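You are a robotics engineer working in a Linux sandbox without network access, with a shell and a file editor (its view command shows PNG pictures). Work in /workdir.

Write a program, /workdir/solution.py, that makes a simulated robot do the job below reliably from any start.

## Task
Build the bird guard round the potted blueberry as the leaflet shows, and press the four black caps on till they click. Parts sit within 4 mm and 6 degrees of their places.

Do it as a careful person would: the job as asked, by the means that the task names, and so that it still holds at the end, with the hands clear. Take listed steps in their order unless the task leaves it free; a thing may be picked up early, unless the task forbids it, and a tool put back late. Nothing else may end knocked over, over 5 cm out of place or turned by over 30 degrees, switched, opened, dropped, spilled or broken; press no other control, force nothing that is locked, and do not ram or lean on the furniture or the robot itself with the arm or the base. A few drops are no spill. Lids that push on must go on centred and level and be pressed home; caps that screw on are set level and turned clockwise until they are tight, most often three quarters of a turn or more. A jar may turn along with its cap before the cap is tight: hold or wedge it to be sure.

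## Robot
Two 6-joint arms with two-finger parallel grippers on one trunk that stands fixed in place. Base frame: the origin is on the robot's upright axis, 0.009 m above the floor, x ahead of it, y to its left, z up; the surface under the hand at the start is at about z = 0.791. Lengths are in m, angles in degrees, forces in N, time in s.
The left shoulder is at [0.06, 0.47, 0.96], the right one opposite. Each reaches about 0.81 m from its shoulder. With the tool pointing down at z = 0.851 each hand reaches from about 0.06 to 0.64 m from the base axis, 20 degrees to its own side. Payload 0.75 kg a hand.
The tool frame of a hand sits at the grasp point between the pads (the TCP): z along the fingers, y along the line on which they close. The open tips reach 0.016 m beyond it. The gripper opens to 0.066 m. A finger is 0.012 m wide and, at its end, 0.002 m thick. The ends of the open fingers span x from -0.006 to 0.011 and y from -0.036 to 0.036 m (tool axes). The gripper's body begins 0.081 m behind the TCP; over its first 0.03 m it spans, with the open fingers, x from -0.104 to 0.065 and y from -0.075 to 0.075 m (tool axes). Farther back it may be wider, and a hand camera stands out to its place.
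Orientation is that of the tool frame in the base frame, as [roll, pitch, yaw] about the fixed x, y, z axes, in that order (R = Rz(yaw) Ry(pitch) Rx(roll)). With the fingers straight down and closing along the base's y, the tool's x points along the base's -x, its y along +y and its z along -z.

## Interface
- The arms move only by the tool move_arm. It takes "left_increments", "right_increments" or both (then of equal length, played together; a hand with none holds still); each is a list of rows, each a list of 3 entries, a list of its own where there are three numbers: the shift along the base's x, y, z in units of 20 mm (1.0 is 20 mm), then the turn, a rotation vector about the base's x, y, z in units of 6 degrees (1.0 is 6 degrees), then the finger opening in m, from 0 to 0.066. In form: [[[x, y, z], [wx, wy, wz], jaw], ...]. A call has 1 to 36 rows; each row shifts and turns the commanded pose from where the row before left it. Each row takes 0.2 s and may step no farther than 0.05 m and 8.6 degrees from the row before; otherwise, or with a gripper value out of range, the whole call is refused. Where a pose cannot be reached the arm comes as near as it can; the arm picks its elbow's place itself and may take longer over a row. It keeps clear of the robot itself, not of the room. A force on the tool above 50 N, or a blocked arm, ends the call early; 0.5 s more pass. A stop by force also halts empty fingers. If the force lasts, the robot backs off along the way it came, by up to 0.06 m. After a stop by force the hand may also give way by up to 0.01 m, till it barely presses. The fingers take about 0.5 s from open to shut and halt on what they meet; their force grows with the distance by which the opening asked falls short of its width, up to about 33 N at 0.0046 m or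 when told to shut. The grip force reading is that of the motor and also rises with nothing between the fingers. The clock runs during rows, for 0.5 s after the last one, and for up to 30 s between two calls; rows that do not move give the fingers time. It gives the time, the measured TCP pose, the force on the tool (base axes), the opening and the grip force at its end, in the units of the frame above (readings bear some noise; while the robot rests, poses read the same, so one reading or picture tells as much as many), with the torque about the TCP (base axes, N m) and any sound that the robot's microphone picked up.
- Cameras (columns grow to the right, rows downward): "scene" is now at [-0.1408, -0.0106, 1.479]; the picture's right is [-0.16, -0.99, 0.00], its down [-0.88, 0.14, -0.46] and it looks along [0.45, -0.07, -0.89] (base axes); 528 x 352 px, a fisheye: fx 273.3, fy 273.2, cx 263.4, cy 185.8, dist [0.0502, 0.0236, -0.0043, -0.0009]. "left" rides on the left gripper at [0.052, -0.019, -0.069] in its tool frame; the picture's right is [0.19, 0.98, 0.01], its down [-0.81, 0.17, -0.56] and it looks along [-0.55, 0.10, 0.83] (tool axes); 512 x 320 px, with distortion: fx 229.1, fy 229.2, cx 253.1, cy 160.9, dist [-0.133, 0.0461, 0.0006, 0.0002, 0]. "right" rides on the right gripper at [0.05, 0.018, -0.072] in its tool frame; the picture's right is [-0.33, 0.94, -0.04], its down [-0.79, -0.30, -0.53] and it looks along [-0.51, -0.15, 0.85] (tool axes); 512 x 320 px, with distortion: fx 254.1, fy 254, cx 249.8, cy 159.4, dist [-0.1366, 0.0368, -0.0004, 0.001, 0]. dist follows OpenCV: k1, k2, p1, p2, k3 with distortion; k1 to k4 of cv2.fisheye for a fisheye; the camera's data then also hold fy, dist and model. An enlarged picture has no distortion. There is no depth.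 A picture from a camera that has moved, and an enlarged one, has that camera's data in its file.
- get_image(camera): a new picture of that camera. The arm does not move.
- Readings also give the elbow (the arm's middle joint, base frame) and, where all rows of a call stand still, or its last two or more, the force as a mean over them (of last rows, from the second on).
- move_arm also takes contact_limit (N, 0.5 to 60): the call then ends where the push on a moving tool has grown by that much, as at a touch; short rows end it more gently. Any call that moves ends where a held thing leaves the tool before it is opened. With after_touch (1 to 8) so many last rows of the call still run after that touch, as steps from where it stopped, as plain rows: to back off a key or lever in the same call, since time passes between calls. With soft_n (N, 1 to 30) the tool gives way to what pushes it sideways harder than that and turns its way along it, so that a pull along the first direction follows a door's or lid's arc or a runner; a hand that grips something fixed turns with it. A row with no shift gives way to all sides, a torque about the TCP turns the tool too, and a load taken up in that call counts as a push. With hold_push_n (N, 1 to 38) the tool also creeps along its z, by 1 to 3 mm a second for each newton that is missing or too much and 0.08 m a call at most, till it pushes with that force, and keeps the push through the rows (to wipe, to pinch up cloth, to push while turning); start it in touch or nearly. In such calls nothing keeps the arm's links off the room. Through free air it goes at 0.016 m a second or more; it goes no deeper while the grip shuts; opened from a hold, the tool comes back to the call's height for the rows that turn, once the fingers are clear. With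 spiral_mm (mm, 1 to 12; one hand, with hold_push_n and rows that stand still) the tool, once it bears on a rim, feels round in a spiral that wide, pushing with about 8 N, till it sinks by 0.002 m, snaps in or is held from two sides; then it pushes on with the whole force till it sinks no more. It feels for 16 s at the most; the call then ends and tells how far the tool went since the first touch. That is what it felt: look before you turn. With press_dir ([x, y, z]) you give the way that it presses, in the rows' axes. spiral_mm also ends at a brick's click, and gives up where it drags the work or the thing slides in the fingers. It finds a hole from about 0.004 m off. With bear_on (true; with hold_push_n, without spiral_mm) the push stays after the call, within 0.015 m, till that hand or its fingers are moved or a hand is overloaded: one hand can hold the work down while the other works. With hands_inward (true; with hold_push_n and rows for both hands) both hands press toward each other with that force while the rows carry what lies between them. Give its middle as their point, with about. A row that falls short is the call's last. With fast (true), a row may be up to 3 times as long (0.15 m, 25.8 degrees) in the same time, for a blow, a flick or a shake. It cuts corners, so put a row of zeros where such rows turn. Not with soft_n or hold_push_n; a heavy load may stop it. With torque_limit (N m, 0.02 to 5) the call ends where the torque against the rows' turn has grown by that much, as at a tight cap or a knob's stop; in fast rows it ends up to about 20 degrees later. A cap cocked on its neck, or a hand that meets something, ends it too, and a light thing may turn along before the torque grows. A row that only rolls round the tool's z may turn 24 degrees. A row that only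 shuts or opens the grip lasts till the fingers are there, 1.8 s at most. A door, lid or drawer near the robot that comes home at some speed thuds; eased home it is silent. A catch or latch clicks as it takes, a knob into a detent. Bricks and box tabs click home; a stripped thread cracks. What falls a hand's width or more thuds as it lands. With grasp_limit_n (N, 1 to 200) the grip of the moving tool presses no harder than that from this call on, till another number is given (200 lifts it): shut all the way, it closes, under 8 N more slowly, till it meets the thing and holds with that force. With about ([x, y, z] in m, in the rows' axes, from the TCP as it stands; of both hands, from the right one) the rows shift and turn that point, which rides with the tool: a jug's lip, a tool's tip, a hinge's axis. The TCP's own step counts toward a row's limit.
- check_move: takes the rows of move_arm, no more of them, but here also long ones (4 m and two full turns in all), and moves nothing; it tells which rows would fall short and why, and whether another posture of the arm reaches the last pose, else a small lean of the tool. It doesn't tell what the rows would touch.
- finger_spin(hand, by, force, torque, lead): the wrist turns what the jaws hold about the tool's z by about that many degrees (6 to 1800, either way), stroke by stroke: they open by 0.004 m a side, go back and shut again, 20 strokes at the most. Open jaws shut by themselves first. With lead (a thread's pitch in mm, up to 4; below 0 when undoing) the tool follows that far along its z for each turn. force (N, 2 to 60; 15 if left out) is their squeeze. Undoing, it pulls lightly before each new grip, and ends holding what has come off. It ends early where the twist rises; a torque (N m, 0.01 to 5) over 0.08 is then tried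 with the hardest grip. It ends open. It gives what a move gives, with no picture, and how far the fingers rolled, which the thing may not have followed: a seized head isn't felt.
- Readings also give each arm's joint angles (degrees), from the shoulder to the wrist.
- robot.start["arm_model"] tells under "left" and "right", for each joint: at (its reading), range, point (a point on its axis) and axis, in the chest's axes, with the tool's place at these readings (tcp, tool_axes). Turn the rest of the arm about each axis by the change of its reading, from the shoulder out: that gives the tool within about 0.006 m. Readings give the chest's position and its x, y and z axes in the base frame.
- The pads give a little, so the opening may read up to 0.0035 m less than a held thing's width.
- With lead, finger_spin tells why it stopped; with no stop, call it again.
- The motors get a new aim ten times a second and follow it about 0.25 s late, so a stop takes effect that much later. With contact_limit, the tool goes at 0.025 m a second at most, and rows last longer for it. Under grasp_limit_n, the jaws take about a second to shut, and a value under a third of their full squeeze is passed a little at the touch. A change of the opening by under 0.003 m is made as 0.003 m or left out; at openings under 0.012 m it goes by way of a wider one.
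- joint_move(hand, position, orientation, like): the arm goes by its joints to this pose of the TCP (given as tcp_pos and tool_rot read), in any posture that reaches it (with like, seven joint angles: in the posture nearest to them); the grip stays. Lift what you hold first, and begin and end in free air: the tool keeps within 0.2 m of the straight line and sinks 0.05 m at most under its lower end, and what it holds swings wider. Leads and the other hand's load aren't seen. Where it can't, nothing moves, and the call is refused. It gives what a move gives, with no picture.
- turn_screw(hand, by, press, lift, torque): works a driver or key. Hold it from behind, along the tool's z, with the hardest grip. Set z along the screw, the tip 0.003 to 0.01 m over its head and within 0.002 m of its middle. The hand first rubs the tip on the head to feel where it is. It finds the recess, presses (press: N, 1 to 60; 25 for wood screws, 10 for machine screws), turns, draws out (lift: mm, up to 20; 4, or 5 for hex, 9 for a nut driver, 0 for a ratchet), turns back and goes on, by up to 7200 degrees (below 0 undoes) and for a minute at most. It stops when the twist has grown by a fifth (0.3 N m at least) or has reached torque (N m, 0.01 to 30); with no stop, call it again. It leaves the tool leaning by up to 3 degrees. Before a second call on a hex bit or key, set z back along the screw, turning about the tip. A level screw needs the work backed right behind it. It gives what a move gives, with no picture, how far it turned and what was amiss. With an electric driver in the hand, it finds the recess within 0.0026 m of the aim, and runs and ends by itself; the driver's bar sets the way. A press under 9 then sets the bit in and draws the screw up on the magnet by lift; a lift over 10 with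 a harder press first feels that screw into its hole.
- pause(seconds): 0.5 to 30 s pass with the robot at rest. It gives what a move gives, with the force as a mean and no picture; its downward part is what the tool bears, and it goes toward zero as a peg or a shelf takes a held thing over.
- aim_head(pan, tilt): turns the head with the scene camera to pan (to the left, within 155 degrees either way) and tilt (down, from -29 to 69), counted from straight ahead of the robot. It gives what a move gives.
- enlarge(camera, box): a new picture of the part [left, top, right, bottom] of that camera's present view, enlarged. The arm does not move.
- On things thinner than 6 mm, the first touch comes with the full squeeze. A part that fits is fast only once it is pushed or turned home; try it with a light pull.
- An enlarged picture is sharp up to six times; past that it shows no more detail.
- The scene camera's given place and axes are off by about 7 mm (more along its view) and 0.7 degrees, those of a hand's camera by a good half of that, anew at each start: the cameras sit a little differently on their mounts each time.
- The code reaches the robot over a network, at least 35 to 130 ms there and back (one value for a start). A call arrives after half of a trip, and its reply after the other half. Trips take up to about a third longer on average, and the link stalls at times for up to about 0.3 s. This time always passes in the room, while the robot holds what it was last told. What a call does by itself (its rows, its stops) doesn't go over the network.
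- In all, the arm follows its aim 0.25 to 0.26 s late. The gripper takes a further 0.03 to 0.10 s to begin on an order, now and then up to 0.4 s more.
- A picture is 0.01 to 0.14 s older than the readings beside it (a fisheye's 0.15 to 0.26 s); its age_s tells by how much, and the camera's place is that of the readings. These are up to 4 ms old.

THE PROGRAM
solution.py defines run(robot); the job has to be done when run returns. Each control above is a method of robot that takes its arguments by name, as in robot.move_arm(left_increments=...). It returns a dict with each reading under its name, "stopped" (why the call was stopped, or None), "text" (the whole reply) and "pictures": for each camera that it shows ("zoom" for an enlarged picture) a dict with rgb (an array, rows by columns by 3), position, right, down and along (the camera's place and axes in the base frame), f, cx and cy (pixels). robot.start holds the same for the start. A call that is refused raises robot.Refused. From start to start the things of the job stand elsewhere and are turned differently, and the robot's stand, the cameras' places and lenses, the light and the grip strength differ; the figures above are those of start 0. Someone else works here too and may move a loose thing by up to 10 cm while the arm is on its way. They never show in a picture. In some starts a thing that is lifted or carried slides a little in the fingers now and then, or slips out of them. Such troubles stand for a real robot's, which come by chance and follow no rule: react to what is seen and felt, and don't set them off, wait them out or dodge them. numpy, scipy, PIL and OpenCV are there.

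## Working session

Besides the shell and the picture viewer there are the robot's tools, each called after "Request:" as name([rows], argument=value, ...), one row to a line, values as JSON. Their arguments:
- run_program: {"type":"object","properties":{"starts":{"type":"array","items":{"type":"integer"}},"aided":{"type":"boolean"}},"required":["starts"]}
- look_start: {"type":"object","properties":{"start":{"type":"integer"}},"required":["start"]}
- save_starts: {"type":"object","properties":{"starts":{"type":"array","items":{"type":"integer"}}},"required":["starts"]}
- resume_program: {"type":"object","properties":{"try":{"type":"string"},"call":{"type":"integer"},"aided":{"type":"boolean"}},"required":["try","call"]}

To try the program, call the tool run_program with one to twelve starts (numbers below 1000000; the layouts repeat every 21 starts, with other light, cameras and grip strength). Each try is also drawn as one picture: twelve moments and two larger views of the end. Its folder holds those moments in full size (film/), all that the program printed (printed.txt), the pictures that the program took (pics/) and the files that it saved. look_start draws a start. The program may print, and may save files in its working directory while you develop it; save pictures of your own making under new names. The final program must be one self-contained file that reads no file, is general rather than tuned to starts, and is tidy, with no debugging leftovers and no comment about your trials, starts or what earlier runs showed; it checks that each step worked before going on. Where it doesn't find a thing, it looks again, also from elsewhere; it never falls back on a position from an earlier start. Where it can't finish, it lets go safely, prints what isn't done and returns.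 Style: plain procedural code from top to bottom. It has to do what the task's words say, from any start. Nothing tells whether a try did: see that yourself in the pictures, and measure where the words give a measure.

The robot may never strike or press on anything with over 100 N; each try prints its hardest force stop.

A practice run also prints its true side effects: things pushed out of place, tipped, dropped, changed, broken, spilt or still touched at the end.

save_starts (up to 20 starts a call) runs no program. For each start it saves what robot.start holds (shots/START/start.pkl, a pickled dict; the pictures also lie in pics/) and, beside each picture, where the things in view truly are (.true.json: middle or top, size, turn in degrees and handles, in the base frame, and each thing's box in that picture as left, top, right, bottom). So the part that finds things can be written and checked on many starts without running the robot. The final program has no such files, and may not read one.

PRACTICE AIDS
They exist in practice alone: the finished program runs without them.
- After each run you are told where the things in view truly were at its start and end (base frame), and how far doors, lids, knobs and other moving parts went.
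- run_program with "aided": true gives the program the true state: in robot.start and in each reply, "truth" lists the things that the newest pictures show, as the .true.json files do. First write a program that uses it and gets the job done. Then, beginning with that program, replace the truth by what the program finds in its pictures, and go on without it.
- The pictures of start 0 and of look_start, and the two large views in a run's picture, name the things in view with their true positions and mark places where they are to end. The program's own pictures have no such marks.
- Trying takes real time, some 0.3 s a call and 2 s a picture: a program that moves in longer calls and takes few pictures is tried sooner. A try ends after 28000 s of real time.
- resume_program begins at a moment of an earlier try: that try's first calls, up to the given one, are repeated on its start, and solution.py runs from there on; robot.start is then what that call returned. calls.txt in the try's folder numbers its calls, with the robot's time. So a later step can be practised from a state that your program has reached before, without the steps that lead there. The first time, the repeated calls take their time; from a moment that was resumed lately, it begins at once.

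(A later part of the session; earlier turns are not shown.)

View /workdir/v/a.png

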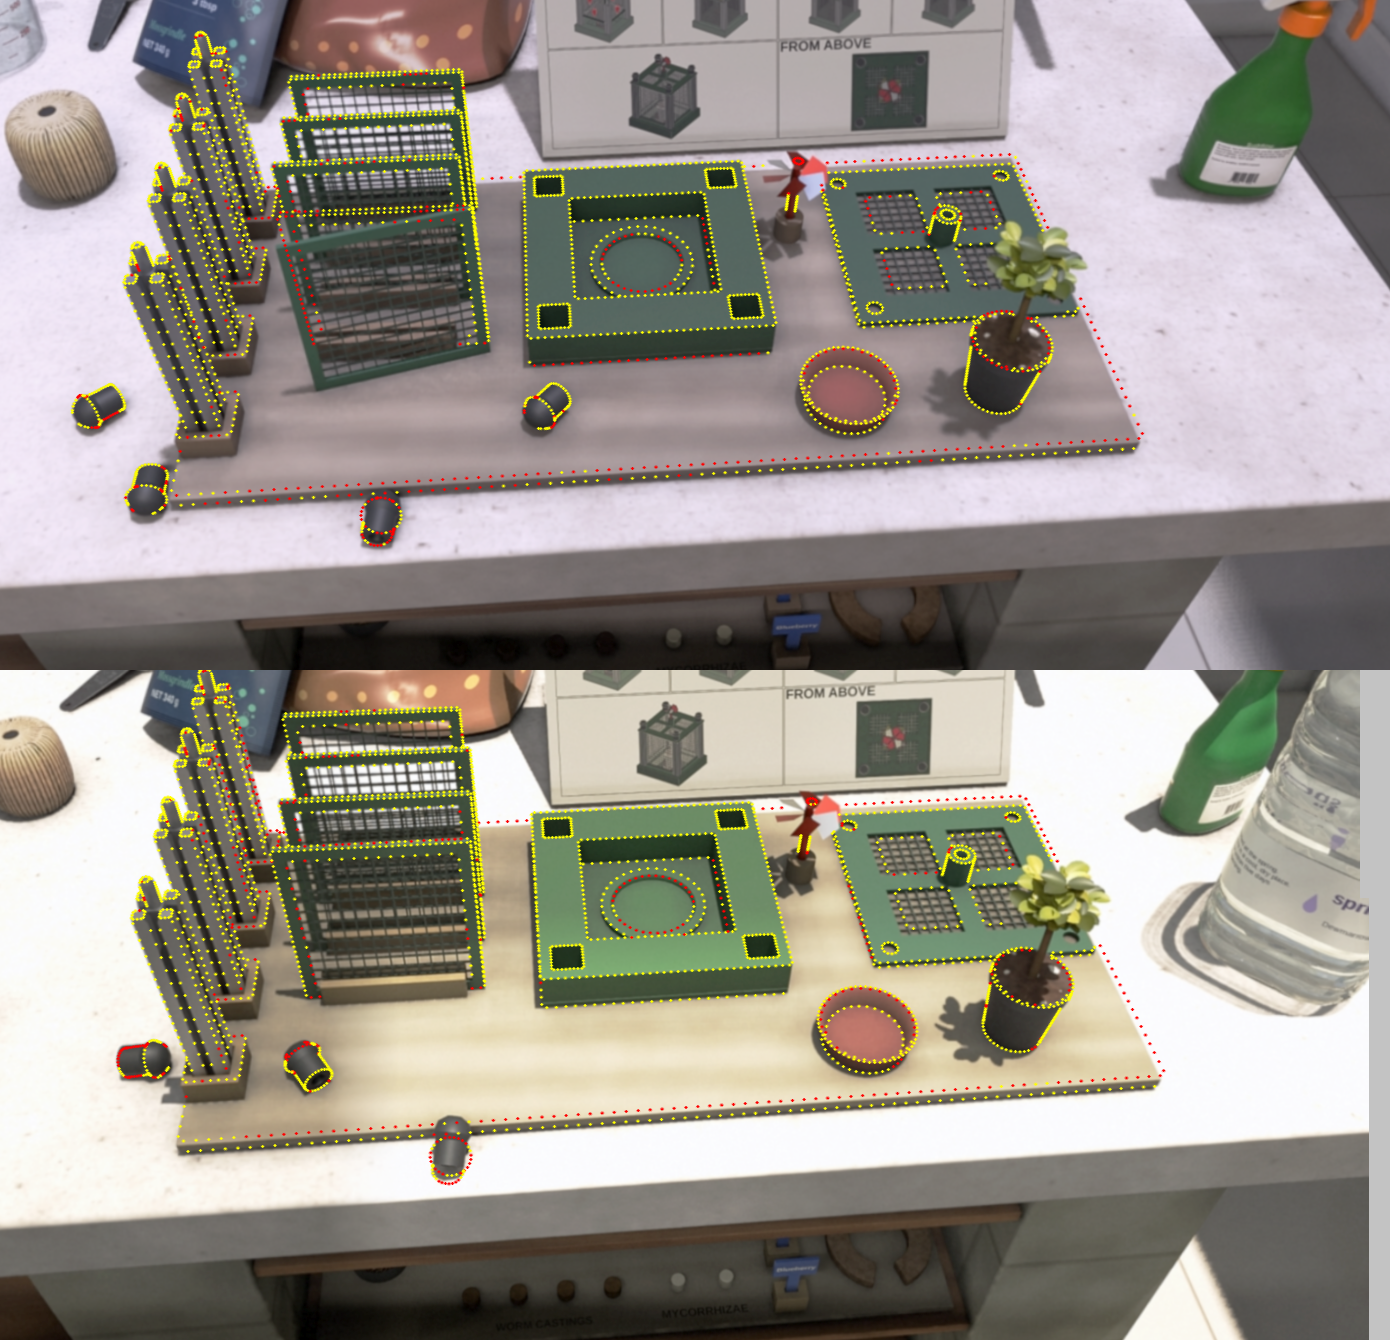

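```bash
cd /workdir && ls && wc -l src/*
```

```text
cal4.pkl
calx4.pkl
devlib.py
exp1.py
exp2.py
exp3.py
exp4.py
exp5.py
exp6.py
exp7.py
kin.py
lay.py
mont.py
mot0.py
off.py
old
pics
runs
shots
solution.py
src
start0
t1.py
t10.py
t2.py
t3.py
t4.py
t5.py
t6.py
t7.py
t8.py
t9.py
truth.py
v
vis.py
  159 src/a_geometry.py
  150 src/b_shapes.py
  281 src/c_vision.py
  249 src/d_motion.py
  232 src/e_survey.py
   22 src/h_main.py
 1093 total
```

```bash
cd /workdir && cat src/a_geometry.py src/b_shapes.py
```

```text
"""Build the bird guard round the potted blueberry.

The parts are found by matching the edges of their known shapes to the pictures. The guard's base
serves as a gauge for the errors of the arms and cameras. Then each part is fetched, measured in the
hand, seated and checked, in the leaflet's order.

Lengths are in m, joint angles in degrees, and a pose is a 4 x 4 matrix in the robot's base frame.
"""
import cv2
import numpy as np
from scipy.optimize import least_squares
from scipy.spatial import ConvexHull
from scipy.spatial.transform import Rotation

X, Y, Z = 0, 1, 2
SIDE = {'left': 1, 'right': -1}
OTHER = {'left': 'right', 'right': 'left'}

state = {}   # the robot, its latest readings and what is known of the room
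arms = {}    # per hand: its commanded pose, its calibration and the part that it holds
shapes = {}  # per kind of thing: its edges and convex solids
things = []  # all that stands in the work space, each with its kind and pose
chance = np.random.default_rng(0)


class Setback(Exception):
    """A step did not work."""


# ---------------------------------------------------------------- geometry

def unit(v):
    return v / (np.linalg.norm(v, axis=-1, keepdims=True) + 1e-12)


def shift(x=0.0, y=0.0, z=0.0):
    T = np.zeros(np.broadcast(x, y, z).shape + (4, 4)) + np.eye(4)
    T[..., X, 3], T[..., Y, 3], T[..., Z, 3] = x, y, z
    return T


def turn(axis, degrees):
    a = np.radians(degrees)
    i, j = (axis + 1) % 3, (axis + 2) % 3
    T = np.zeros(np.shape(a) + (4, 4)) + np.eye(4)
    T[..., i, i] = T[..., j, j] = np.cos(a)
    T[..., j, i] = np.sin(a)
    T[..., i, j] = -np.sin(a)
    return T


def inv(T):
    return np.linalg.inv(T)


def apply(T, points):
    return np.asarray(points) @ T[:3, :3].T + T[:3, 3]


def nudge(T, step):
    """T shifted by step[:3] and turned about its own origin by the rotation vector step[3:]."""
    U = T.copy()
    U[:3, 3] += step[:3]
    U[:3, :3] = cv2.Rodrigues(np.array(step[3:6], float))[0] @ T[:3, :3]
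    return U


def between(A, B):
    """The step that nudges A onto B."""
    return np.r_[B[:3, 3] - A[:3, 3], Rotation.from_matrix(B[:3, :3] @ A[:3, :3].T).as_rotvec()]


def heading(v):
    return np.degrees(np.arctan2(v[Y], v[X]))


def lean(T):
    return np.degrees(np.arccos(np.clip(T[..., Z, Z], -1, 1)))


def upright(T):
    return shift(*T[:3, 3]) @ turn(Z, heading(T[:3, X]))


def grid(*axes):
    return [a.ravel() for a in np.meshgrid(*axes, indexing='ij')]


def span(reach, step):
    n = int(round(reach / step))
    return step * np.arange(-n, n + 1)


# ---------------------------------------------------------------- arm kinematics

UPPER_ARM, ELBOW_OFFSET, FOREARM, HAND = 0.3, 0.06, 0.3, 0.1997


def shoulder(hand):
    return np.array([0.06, 0.47 * SIDE[hand], 0.96])


def links(hand, q):
    """The frames of the upper arm, forearm, wrist and tool."""
    s = -SIDE[hand]
    q = np.transpose(q)
    upper = shift(*shoulder(hand)) @ turn(Z, s * q[0]) @ turn(Y, q[1])
    fore = upper @ shift(ELBOW_OFFSET, 0, UPPER_ARM) @ turn(Y, q[2] - 90)
    wrist = fore @ shift(FOREARM) @ turn(X, s * q[3]) @ turn(Y, q[4])
    return upper, fore, wrist, wrist @ turn(X, s * q[5]) @ shift(HAND) @ turn(Y, 90)


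def forward(hand, q):
    return links(hand, q)[3]


def inverse(hand, T):
    """Joint angles for tool poses, with the elbow up and the wrist bent down."""
    s = -SIDE[hand]
    w = T[..., :3, 3] - HAND * T[..., :3, Z] - shoulder(hand)
    a, b = np.hypot(ELBOW_OFFSET, UPPER_ARM), FOREARM
    d = np.clip(np.linalg.norm(w, axis=-1), 0.02, a + b - 1e-6)
    kink = np.degrees(np.arctan2(ELBOW_OFFSET, UPPER_ARM))
    bearing = np.degrees(np.arctan2(w[..., Y], w[..., X]))
    rise = np.arctan2(w[..., Z], np.hypot(w[..., X], w[..., Y]))
    q2 = 90 - kink - np.degrees(rise + np.arccos((a * a + d * d - b * b) / (2 * a * d)))
    q3 = 180 + kink - np.degrees(np.arccos((a * a + b * b - d * d) / (2 * a * b)))
    M = turn(Y, 90 - q2 - q3) @ turn(Z, -bearing) @ T @ turn(Y, -90)
    q4 = np.degrees(np.arctan2(M[..., 1, 0], -M[..., 2, 0]))
    q5 = np.degrees(np.arccos(np.clip(M[..., 0, 0], -1, 1)))
    q6 = np.degrees(np.arctan2(M[..., 0, 1], M[..., 0, 2]))
    return np.stack([s * bearing, q2, q3, s * q4, q5, s * q6], -1)


def strain(q):
    """0 for an easy posture, about 1 near a limit or a singularity, infinite beyond."""
    low, easy_low = np.array([[-100, -80, 30, -165, 13, -165], [-90, -60, 58, -120, 32, -135]])
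    high, easy_high = np.array([[120, 66, 160, 165, 118, 165], [100, 58, 140, 120, 103, 135]])
    excess = np.maximum(0, np.maximum((easy_low - q) / (easy_low - low), (q - easy_high) / (high - easy_high)))
    return np.where(excess.max(-1) > 1, np.inf, (excess ** 2).sum(-1))


def joint_axes(hand, q):
    """For each joint a point on its axis, and that axis."""
    s = -SIDE[hand]
    upper, fore, wrist, _ = links(hand, q)
    points = np.array([T[:3, 3] for T in (upper, upper, fore, wrist, wrist, wrist)])
    return points, np.array([[0, 0, s], upper[:3, Y], fore[:3, Y], s * fore[:3, X], wrist[:3, Y], s * wrist[:3, X]])


def gravity_torques(hand, q):
    upper, fore, _, tool = links(hand, q)
    points, axes = joint_axes(hand, q)
    torques = np.zeros(6)
    for joints, mass, centre in ((2, 0.8, apply(upper, [0.02, 0, 0.2])), (3, 0.73, apply(fore, [0.19, 0, 0])),
                                 (6, 0.72, apply(tool, [-0.02, 0, -0.105]))):
        lever = centre - points[:joints]
        torques[:joints] += 9.81 * mass * (lever[:, X] * axes[:joints, Y] - lever[:, Y] * axes[:joints, X])
    return torques
# ---------------------------------------------------------------- shapes (drawn in mm)

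BASE_TOP, BASE_FLOOR, PITCH = 31, 5, 70
POST_SHOULDER, POST_TOP, POST_HALF = 168, 188.5, 11.1
PANEL_HALF, PANEL_TOP = 64, 140.3
SAUCER_FLOOR, ROOF_PLATE, ROOF_BOSS = 3.5, 5, 31.5
BOARD_THICK = 12
HOLDERS = {'post': [(-100 + 70.3 * i, 312) for i in range(4)],  # fixed to the board, from its middle
           'panel': [(-30.6 + 48.6 * i, 195.8) for i in range(4)],
           'scarer': [(70.6, -120.8)]}


def line(a, b, step=5):
    """Edge samples, each a point and a direction."""
    a, b = np.array(a, float), np.array(b, float)
    n = max(1, round(np.linalg.norm(b - a) / step))
    return np.hstack([a + (b - a) * (np.arange(n)[:, None] + 0.5) / n, np.tile(unit(b - a), (n, 1))])


def rectangle(x, y, z, half_x, half_y, step=5):
    P = [(x + i * half_x, y + j * half_y, z) for i, j in ((1, 1), (-1, 1), (-1, -1), (1, -1))]
    return np.vstack([line(P[i - 1], P[i], step) for i in range(4)])


def square(centre, z, half, step=5):
    return rectangle(centre, centre, z, half, half, step)


def circle(centre, z, radius, n):
    c, s = np.cos(np.arange(n) * 2 * np.pi / n), np.sin(np.arange(n) * 2 * np.pi / n)
    return np.c_[centre + radius * c, centre + radius * s, z + 0 * c, -s, c, 0 * c]


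def fourfold(*edges):
    pairs = np.vstack(edges).reshape(-1, 3)
    return np.vstack([apply(turn(Z, a), pairs).reshape(-1, 6) for a in (0, 90, 180, 270)])


def block(xs, ys, zs):
    return np.transpose(grid(xs, ys, zs)).astype(float)


def lathe(profile, angles=range(0, 360, 30)):
    return np.vstack([apply(turn(Z, a), [(r, 0, z) for r, z in profile]) for a in angles])


def skin(hull, step):
    """Points all over a convex hull's surface, about a step apart."""
    points = []
    for corners in hull.points[hull.simplices]:
        n = int(2 * np.ptp(corners, axis=0).max() / step) + 1
        i, j = np.triu_indices(n + 1)
        points.append(np.c_[i, j - i, n - j] @ corners / n)
    points = np.vstack(points)
    points = points[np.argsort(-np.linalg.norm(points - hull.points.mean(0), axis=1))]
    first = np.unique(np.floor((points - hull.points.mean(0)) / step), axis=0, return_index=True)[1]
    return points[first]


def shape(scale, solids, edges=(), profiles=(), step=10):
    """Convex solids given by their corners, sharp edges, and profiles of surfaces that are round about z."""
    hulls = [ConvexHull(np.asarray(corners) * scale) for corners in solids]
    points = np.vstack([skin(h, step * scale) for h in hulls])
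    middle = (points.min(0) + points.max(0)) / 2
    return {'planes': [np.unique(h.equations.round(6), axis=0) for h in hulls],
            'corners': [h.points for h in hulls],
            'skin': points, 'middle': middle, 'radius': np.linalg.norm(points - middle, axis=1).max(),
            'edges': np.vstack([np.zeros((0, 6)), *edges]) * [scale, scale, scale, 1, 1, 1],
            'profiles': [np.array(p) * scale for p in profiles]}


def draw_kit(scale):
    """The kit's shapes, with scale metres to a drawn millimetre."""
    state['scale'] = scale
    shapes['base'] = shape(
        scale, [apply(turn(Z, a), block((54.2, 89.7), (-89.7, 89.7), (0, BASE_TOP))) for a in (0, 90, 180, 270)]
        + [block((-55, 55), (-55, 55), (0, BASE_FLOOR))],
        [square(0, 0, 89.7, 7), square(0, BASE_TOP, 89.7), square(0, BASE_TOP, 54.2), square(0, BASE_FLOOR, 54.2, 7),
         fourfold(square(PITCH, BASE_TOP, 11.4, 3)), circle(0, 10, 31.3, 36), circle(0, 10, 39.7, 36)], step=18)

    h, top = POST_HALF, POST_SHOULDER
    pin = [(4.2, top), (4.2, 185), (2.3, POST_TOP)]
    shapes['post'] = shape(
        scale, [block((-h, h), (-h, h), (0, top)), lathe(pin, range(0, 360, 45))],
        [fourfold(line((h, h, 0), (h, h, top), 7), line((h, 2.7, 0), (h, 2.7, top - 4), 12),
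                  line((2.7, h, 0), (2.7, h, top - 4), 12), square((h + 4.4) / 2, top, (h - 4.4) / 2, 2.3),
                  square((h + 2.7) / 2, 0, (h - 2.7) / 2, 2)), circle(0, POST_TOP, 2.3, 8)], [pin])

    w, top = PANEL_HALF, PANEL_TOP
    bars = [((w, 0), (w, top), 5), ((-w, 0), (-w, top), 5), ((-w, top), (w, top), 4), ((-w, 0), (w, 0), 6),
            ((w - 8.4, 10), (w - 8.4, top - 10), 9), ((8.4 - w, 10), (8.4 - w, top - 10), 9),
            ((9 - w, top - 9.2), (w - 9, top - 9.2), 8), ((9 - w, 9.2), (w - 9, 9.2), 9)]
    shapes['panel'] = shape(scale, [block((-1.9, 1.9), (-w, w), (0, top))],
                            [line((x, *a), (x, *b), step) for x in (-1.9, 1.9) for a, b, step in bars], step=12)

    boss = [(10.2, ROOF_PLATE), (10.2, ROOF_BOSS)]
    shapes['roof'] = shape(
        scale, [block((-84.2, 84.2), (-84.2, 84.2), (0, ROOF_PLATE)), lathe(boss)],
        [square(0, 0, 84.2, 7), square(0, ROOF_PLATE, 84.2, 6), circle(0, ROOF_BOSS, 10.2, 20),
         circle(0, ROOF_BOSS, 5.4, 14), fourfold(circle(PITCH, ROOF_PLATE, 5.9, 12), square(30, ROOF_PLATE, 21.5, 9))],
        [boss], step=14)

    wall = [(29.5, 0), (34, 17.8), (32.9, 17.8), (27.6, SAUCER_FLOOR)]
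    shapes['saucer'] = shape(
        scale, [lathe(wall, (a, a + 24)) for a in range(0, 360, 24)] + [lathe([(29.5, 0), (29.5, SAUCER_FLOOR)])],
        [circle(0, 0, 29.5, 40), circle(0, 17.8, 34, 60), circle(0, 17.8, 32.2, 30), circle(0, 4.4, 27, 30)])

    body, collar = [(20.3, 0), (25.2, 47.7)], [(26.9, 47.7), (26.9, 56)]
    crown = [(14, 98), (31, 112), (31, 136), (14, 150)]
    shapes['plant'] = shape(
        scale, [lathe(body), lathe(collar), lathe(crown, range(0, 360, 45)), block((-3, 3), (-3, 3), (56, 100))],
        [circle(0, 0, 20.3, 40), circle(0, 56, 26.9, 48), circle(0, 56, 24.9, 30)], [body, collar])

    stem = [(3.6, 0), (3.6, 52)]
    shapes['scarer'] = shape(scale, [lathe(stem), lathe([(24, 58), (24, 72)], range(0, 360, 45))],
                             [circle(0, 0, 3.6, 12), circle(0, 73, 3.6, 12)], [stem], step=7)

    neck = [(10.1, 0), (10.1, 18)]
    knob = [(10.1, 18), (12.9, 21.5), (10.8, 25.4), (8, 28.8), (4.5, 31), (0.5, 32)]
    shapes['cap'] = shape(scale, [lathe(neck), lathe(knob)], [circle(0, 0, 10.1, 28), circle(0, 21.5, 12.9, 28)],
                          [neck, knob], step=6)

    solids = [block((-150, 150), (-333, 333), (-BOARD_THICK, 0))]
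    edges = [rectangle(0, 0, z, 150.2, 333.1, 8) for z in (0, -BOARD_THICK)]
    for kind, half_x, half_y, top in (('post', 18.3, 18.3, 20.6), ('panel', 8, 53, 18), ('scarer', 10, 10, 20.6)):
        for x, y in HOLDERS[kind]:
            solids.append(block((x - half_x, x + half_x), (y - half_y, y + half_y), (0, top)))
            edges += [rectangle(x, y, top, half_x, half_y)] * (kind == 'post')
    shapes['board'] = shape(scale, solids, edges, step=60)

    # Seen from the board: the bench, and the room kept for the leaflet and for what stands behind and beside it.
    leaflet = np.vstack([block((162, 600), (-430, 90), [-12]), block((205, 600), (-430, 90), [270])])
    shapes['bench'] = shape(scale, [block((-230, 900), (-900, 900), (-200, -BOARD_THICK)), leaflet,
                                    block((280, 900), (-900, 900), (-12, 400)), block((-190, 900), (445, 900), (-12, 65)),
                                    block((-190, 900), (540, 900), (-12, 325)),
                                    block((-190, 900), (-900, -425), (-12, 325))], step=300)


def draw_robot():
    shapes['finger'] = shape(0.001, [np.vstack([block((-3, 11), (0, 2.5), [16]), block((-27, 30), (0, 28), [-50]),
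                                                block((-22, 22), (0, 30), [-62])])], step=8)
    shapes['forearm'] = shape(0.001, [block((0, 315), (-30, 30), (-26, 26))], step=26)
    for hand in SIDE:
        cube = apply(arms[hand]['given mount'], block((-9, 9), (-9, 9), (-22, -4)) / 1000) * 1000
        shapes[hand] = shape(0.001, [block((-20, 20), (-75, 75), (-104, -64)), cube,
                                     block((-108, -60), (-22, 22), (-135, -88)),
                                     block((-62, -20), (-18, 18), (-133, -86)),
                                     block((-28, 28), (-32, 32), (-215, -104))], step=16)
    shapes['stand'] = shape(0.001, [block((-300, 190), (-600, 600), (500, 850)),
                                    block((-300, -40), (-100, 100), (850, 1600))], step=300)
```

```bash
cd /workdir && cat src/c_vision.py
```

```text
# ---------------------------------------------------------------- pictures

def given_pose(picture):
    T = shift(*picture['position'])
    U, _, V = np.linalg.svd(np.transpose([picture['right'], picture['down'], picture['along']]))
    T[:3, :3] = U @ V
    return T


def camera_pose(camera):
    if camera == 'scene':
        return state['head error'] @ given_pose(state['lens']['scene'])
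    return tool_pose(camera) @ arms[camera]['mount']


def lens_pixels(camera, eye, points):
    """Where points fall in the camera's plain picture; those outside it are left out."""
    lens = state['lens'][camera]
    P = apply(inv(eye), points)
    P = P[(P[:, Z] > 0.02) & (np.hypot(P[:, X], P[:, Y]) < 1.7 * P[:, Z])]
    r = np.hypot(P[:, X], P[:, Y]) / P[:, Z] + 1e-9
    a = np.arctan(r) if lens.get('model') == 'fisheye' else r
    stretch = a * (1 + lens['dist'][0] * a ** 2 + lens['dist'][1] * a ** 4) / r
    pixels = lens['f'] * P[:, :2] * (stretch / P[:, Z])[:, None] + [lens['cx'], lens['cy']]
    return pixels[((pixels > 0) & (pixels < lens['rgb'].shape[1::-1])).all(1)]


def enlarged(camera, middle, half, distance):
    """A view of part of the camera's picture, no finer than half a millimetre a pixel at that distance."""
    box = [int(v) for v in (*(middle - half), *(middle + half))]
    picture = state['robot'].enlarge(camera=camera, box=box)['pictures']['zoom']
    shrink = min(1, distance / 0.00045 / picture['f'])
    image = cv2.resize(picture['rgb'].astype(np.float32), None, fx=shrink, fy=shrink, interpolation=cv2.INTER_AREA)
    return {'camera': camera, 'image': cv2.GaussianBlur(image, (0, 0), 0.7) + 20, 'f': picture['f'] * shrink,
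            'centre': (np.array([picture['cx'], picture['cy']]) + 0.5) * shrink - 0.5,
            'eye': state['head error'] @ given_pose(picture) if camera == 'scene' else camera_pose(camera)}


def snap(camera, points, margin=0.015):
    """An enlarged view of these points, or None if they lie outside the camera's picture."""
    lens, eye = state['lens'][camera], camera_pose(camera)
    pixels = lens_pixels(camera, eye, points)
    if len(pixels) < 0.15 * len(points):
        return None
    size = np.array(lens['rgb'].shape[1::-1])
    distance = np.linalg.norm(np.mean(points, 0) - eye[:3, 3])
    half = np.minimum(np.maximum(np.ptp(pixels, axis=0) / 2 + margin * lens['f'] / distance, 40), size / 2)
    return enlarged(camera, np.clip((pixels.min(0) + pixels.max(0)) / 2, half, size - half), half, distance)


def overview():
    """One sharp view of the whole work space, blended from enlarged pictures."""
    lens = state['lens']['scene']
    whole = {'camera': 'scene', 'eye': camera_pose('scene'), 'f': 1200, 'centre': np.array([770, 470])}
    total = np.full((940, 1540, 4), 1e-6, np.float32) * np.float32([200, 200, 200, 1])
    for offset in zip(*grid((-102, 0, 102), (-54, 48))):
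        tile = enlarged('scene', np.add([lens['cx'], lens['cy']], offset), 58, 1)
        weight = np.outer(*[np.bartlett(n) for n in tile['image'].shape[:2]]).astype(np.float32)
        total += cv2.warpPerspective(np.dstack([tile['image'] * weight[..., None], weight]),
                                     projection(whole)[:, :3] @ inv(projection(tile)[:, :3]), total.shape[1::-1])
    whole['image'] = total[..., :3] / total[..., 3:]
    return whole


def projection(view):
    return np.array([[view['f'], 0, view['centre'][X]], [0, view['f'], view['centre'][Y]], [0, 0, 1]]) \
        @ inv(view['eye'])[:3]


def project(view, points):
    P = apply(projection(view), points)
    return P[..., :2] / np.maximum(P[..., 2:], 1e-3)


# ---------------------------------------------------------------- what a camera should see

def body(thing):
    return apply(thing['pose'], shapes[thing['kind']]['skin'])


def middle_of(thing):
    return apply(thing['pose'], shapes[thing['kind']]['middle'])


def without(group, *left_out):
    return [t for t in group if not any(t is other for other in left_out)]


def move_group(group, pose):
    """Give the first thing this pose; the others go along."""
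    move = pose @ inv(group[0]['pose'])
    for thing in group:
        thing['pose'] = move @ thing['pose']


def walls(solid_things, grow=0.0):
    """The planes of all their convex solids, and where each solid's planes begin."""
    planes = [np.zeros((0, 4))]
    for thing, extra in zip(solid_things, np.broadcast_to(grow, len(solid_things))):
        back = inv(thing['pose'])
        planes += [p @ back - [0, 0, 0, extra] for p in shapes[thing['kind']]['planes']]
    return np.vstack(planes).astype(np.float32), np.cumsum([len(p) for p in planes])[:-1]


def hidden(eye, points, blockers, target=None):
    """Which points the blockers hide from the eye."""
    middle = points.mean(0)
    ray, radius = unit(middle - eye), np.linalg.norm(points - middle, axis=1).max()
    near = [t for t in blockers if np.linalg.norm(np.cross(apply(t['pose'], shapes[t['kind']]['middle']) - eye, ray))
            < radius + shapes[t['kind']]['radius']]
    if not near:
        return np.zeros(len(points), bool)
    planes, first = walls(near, [0.003 if 'hand' in t else -0.0002 if t is target else -0.001 for t in near])
    a = planes[:, :3] @ np.float32(eye) + planes[:, 3]
    b = np.float32(points) @ planes[:, :3].T + planes[:, 3]
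    crossing = a / (a - b + 1e-12)
    enter = np.maximum.reduceat(np.where(a > 0, np.where(b > 0, 2, crossing), 0), first, axis=1)
    leave = np.minimum.reduceat(np.where((a <= 0) & (b > 0), crossing, 1), first, axis=1)
    return (enter < leave).any(1)


def contour(profile, eye):
    """Edge samples along the outline of a round surface, as seen from the eye."""
    edges = []
    for (r0, z0), (r1, z1) in zip(profile, profile[1:]):
        cosine = (r0 + (r1 - r0) / (z1 - z0) * (eye[Z] - z0)) / (np.hypot(eye[X], eye[Y]) + 1e-9)
        if abs(cosine) < 0.98:
            for a in np.arctan2(eye[Y], eye[X]) + np.arccos(cosine) * np.array([-1, 1]):
                d = np.array([np.cos(a), np.sin(a)])
                edges.append(line([*r0 * d, z0], [*r1 * d, z1], 0.0018))
    return edges


def outline(view, kind, pose, blockers=()):
    """The visible edge samples of a thing: their points and directions in its own frame."""
    eye, target = view['eye'][:3, 3], {'kind': kind, 'pose': pose}
    edges = np.vstack([shapes[kind]['edges']]
                      + [e for profile in shapes[kind]['profiles'] for e in contour(profile, apply(inv(pose), eye))])
    return edges[~hidden(eye, apply(pose, edges[:, :3]), [target, *blockers], target)]


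def draw_edges(view, pose, edges):
    """Where edge samples fall in a view, their normals there, and which of them lie inside it."""
    pixels = project(view, apply(pose, edges[:, :3]))
    normals = unit(project(view, apply(pose, edges[:, :3] + 1e-4 * edges[:, 3:])) - pixels)[:, ::-1] * [1, -1]
    inside = ((pixels > 3) & (pixels < np.array(view['image'].shape[1::-1]) - 4)).all(1)
    return pixels, normals, inside & (apply(inv(view['eye']) @ pose, edges[:, :3])[:, Z] > 0.03)


# ---------------------------------------------------------------- matching shapes to pictures

def edge_field(view, blur):
    """Per pixel, the edges' direction nearby as a doubled angle; of length 1 where it is clear."""
    if 'edges' not in view:
        image = np.log(view['image'])
        gx, gy = cv2.Scharr(image, -1, 1, 0) / 32, cv2.Scharr(image, -1, 0, 1) / 32
        mean = np.full(3, 1 / 3, np.float32)
        field = np.dstack([(gx * gx - gy * gy) @ mean, 2 * (gx * gy) @ mean, (gx * gx + gy * gy) @ mean])
        floor = max(0.012 ** 2, 6 * np.percentile(field[::3, ::3, 2], 35))
        view['edges'] = field / (field[..., 2:] + np.float32(3 * floor))
    if blur not in view:
        field = cv2.GaussianBlur(view['edges'], (0, 0), blur)
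        view[blur] = field[..., :2] / (field[..., 2:] * 0.8 + 0.2)
    return view[blur]


def agreement(view, field, edges, pose, poses):
    """Summed over the edge samples, how well they lie on the field's edges, for poses turned about like pose."""
    _, n, _ = draw_edges(view, pose, edges)
    doubled = np.float32([n[:, X] ** 2 - n[:, Y] ** 2, 2 * n[:, X] * n[:, Y]]).T.ravel()
    points = np.float32(np.c_[edges[:, :3], np.ones(len(edges))].T)
    sums = []
    for part in np.array_split(poses, len(poses) // 2000 + 1):
        P = (np.float32(projection(view) @ part).reshape(-1, 4) @ points).reshape(len(part), 3, -1)
        depth = np.maximum(P[:, Z], 1e-3)
        found = cv2.remap(field, P[:, X] / depth, P[:, Y] / depth, cv2.INTER_LINEAR)
        sums.append(found.reshape(len(part), -1) @ doubled)
    return np.concatenate(sums)


def rate(views, kind, poses, blur, blockers):
    """The mean agreement for each of several poses near the first one."""
    total, count = np.zeros(len(poses)), 0
    for view in views:
        edges = outline(view, kind, poses[0], blockers)
        edges = edges[draw_edges(view, poses[0], edges)[2]]
        if len(edges):
            total += agreement(view, edge_field(view, blur), edges, poses[0], poses)
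            count += len(edges)
    return total / max(count, 25)


def scatter(poses, freedom, about, count):
    """The poses, followed by random ones near them; each row of freedom is a typical step about that point."""
    steps = chance.normal(size=(count, len(freedom))) @ freedom
    moves = shift(*(about + steps[:, :3]).T)
    moves[:, :3, :3] = Rotation.from_rotvec(steps[:, 3:]).as_matrix()
    return np.concatenate([poses, moves @ shift(*-about) @ poses[np.arange(count) % len(poses)]])


def home_in(views, kind, pose, freedom, blockers, about):
    """The pose that agrees best with the views, by a random search from coarse to fine."""
    poses = pose[None]
    for size, blur, count, keep in ((1, 3, 1500, 40), (0.3, 2, 1000, 25), (0.12, 1, 700, 8), (0.04, 1, 300, 1)):
        poses = scatter(poses, size * freedom, about, count)
        poses = poses[np.argsort(-rate(views, kind, poses, blur, blockers))[:keep]]
    return poses[0]


def nearest_edges(view, pixels, normals, reach):
    """Along each normal: the offset to the likeliest edge within reach, and its weight."""
    offsets = span(reach + 1.5, 0.5)
    colours = 0
    for along in range(-2, 3):
        at = np.float32((pixels + along * normals[:, ::-1] * [1, -1])[:, None] + normals[:, None] * offsets[:, None])
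        colours = colours + cv2.remap(view['image'], at, None, cv2.INTER_LINEAR, borderMode=cv2.BORDER_REPLICATE)
    slope = np.sqrt((((colours[:, 2:] - colours[:, :-2]) / colours.mean(1, keepdims=True)) ** 2).mean(2))
    a, b, c = slope[:, :-2], slope[:, 1:-1], slope[:, 2:]
    peak = (b >= a) & (b > c) & (b > 0.012)
    where = np.where(peak, offsets[2:-2] + 0.25 * (a - c) / np.minimum(a - 2 * b + c, -1e-9), 0)
    weight = np.minimum(b / 0.06, 1) * peak
    best = np.arange(len(pixels)), (weight * np.exp(-1.4 * (where / reach) ** 2)).argmax(1)
    return where[best], weight[best]


def edge_equations(view, thing, blockers, reach):
    """For the thing's visible edge samples: place, pixels moved per metre, offset to the edge seen, and weight."""
    edges = outline(view, thing['kind'], thing['pose'], without(blockers, thing))
    pixels, normals, inside = draw_edges(view, thing['pose'], edges)
    points, pixels, normals = apply(thing['pose'], edges[inside, :3]), pixels[inside], normals[inside]
    M = projection(view)
    slope = (normals @ M[:2, :3] - (normals * pixels).sum(1)[:, None] * M[Z, :3]) / apply(M, points)[:, 2:]
    return points, slope, *(nearest_edges(view, pixels, normals, reach) if len(points) else ([], []))


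def fit(views, groups, blockers, reaches=(3, 2, 2)):
    """Move rigid groups of things onto their edges. Each group comes with its typical steps."""
    play = np.repeat([0.0006, 0.003], 3)  # of a hand's camera
    sizes = [len(freedom) for _, freedom in groups] + [6 * (v['camera'] != 'scene') for v in views]
    slots = [slice(end - n, end) for n, end in zip(sizes, np.cumsum(sizes))]
    total = np.zeros(sum(sizes))
    for reach in reaches:
        equations = [(np.zeros((0, len(total))), [], [])]
        for view, view_slot in zip(views, slots[len(groups):]):
            for (group, freedom), slot in zip(groups, slots):
                for thing in group:
                    points, slope, miss, weight = edge_equations(view, thing, blockers, reach)
                    J = np.zeros((len(points), len(total)))
                    J[:, slot] = np.c_[slope, np.cross(points - group[0]['pose'][:3, 3], slope)] @ freedom.T
                    if view['camera'] != 'scene':
                        J[:, view_slot] = -np.c_[slope, np.cross(points - view['eye'][:3, 3], slope)] * play
                    equations.append((J, miss, weight))
        J, miss, weight = (np.concatenate(column) for column in zip(*equations))
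        step = np.zeros(len(total))
        for width in np.geomspace(reach / 1.5, max(0.7, reach / 5), 6):
            w = 0.3 * weight / (1 + ((J @ step - miss) / width) ** 2) ** 2
            step = np.linalg.solve(J.T @ (J * w[:, None]) + np.eye(len(total)), J.T @ (w * miss) - total)
        total += step
        for (group, freedom), slot in zip(groups, slots):
            move_group(group, nudge(group[0]['pose'], step[slot] @ freedom))
        for view, slot in zip(views, slots[len(groups):]):
            if view['camera'] != 'scene':
                view['eye'] = nudge(view['eye'], step[slot] * play)


def best_match(views, kind, guesses, freedom, blockers, about=None):
    """Search round each guess; give the best pose, and its agreement with the views from about 0 to 1."""
    results = []
    for guess in guesses:
        pivot = apply(guess, shapes[kind]['middle']) if about is None else about
        steps = freedom + np.c_[np.cross(freedom[:, 3:], guess[:3, 3] - pivot), np.zeros((len(freedom), 3))]
        for start, favour in ((home_in(views, kind, guess, freedom, blockers, pivot), 0), (guess, 0.01)):
            thing, copies = {'kind': kind, 'pose': start}, [dict(view) for view in views]
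            fit(copies, [([thing], steps)], blockers)
            results.append((thing['pose'], rate(copies, kind, thing['pose'][None], 1, blockers)[0] + favour))
    return max(results, key=lambda result: result[1])


def leeway(sideways, upward, tilt, yaw):
    """Typical steps of a standing thing, from mm and degrees."""
    return np.diag(np.r_[np.array([sideways, sideways, upward]) / 1000, np.radians([tilt, tilt, yaw])])
```

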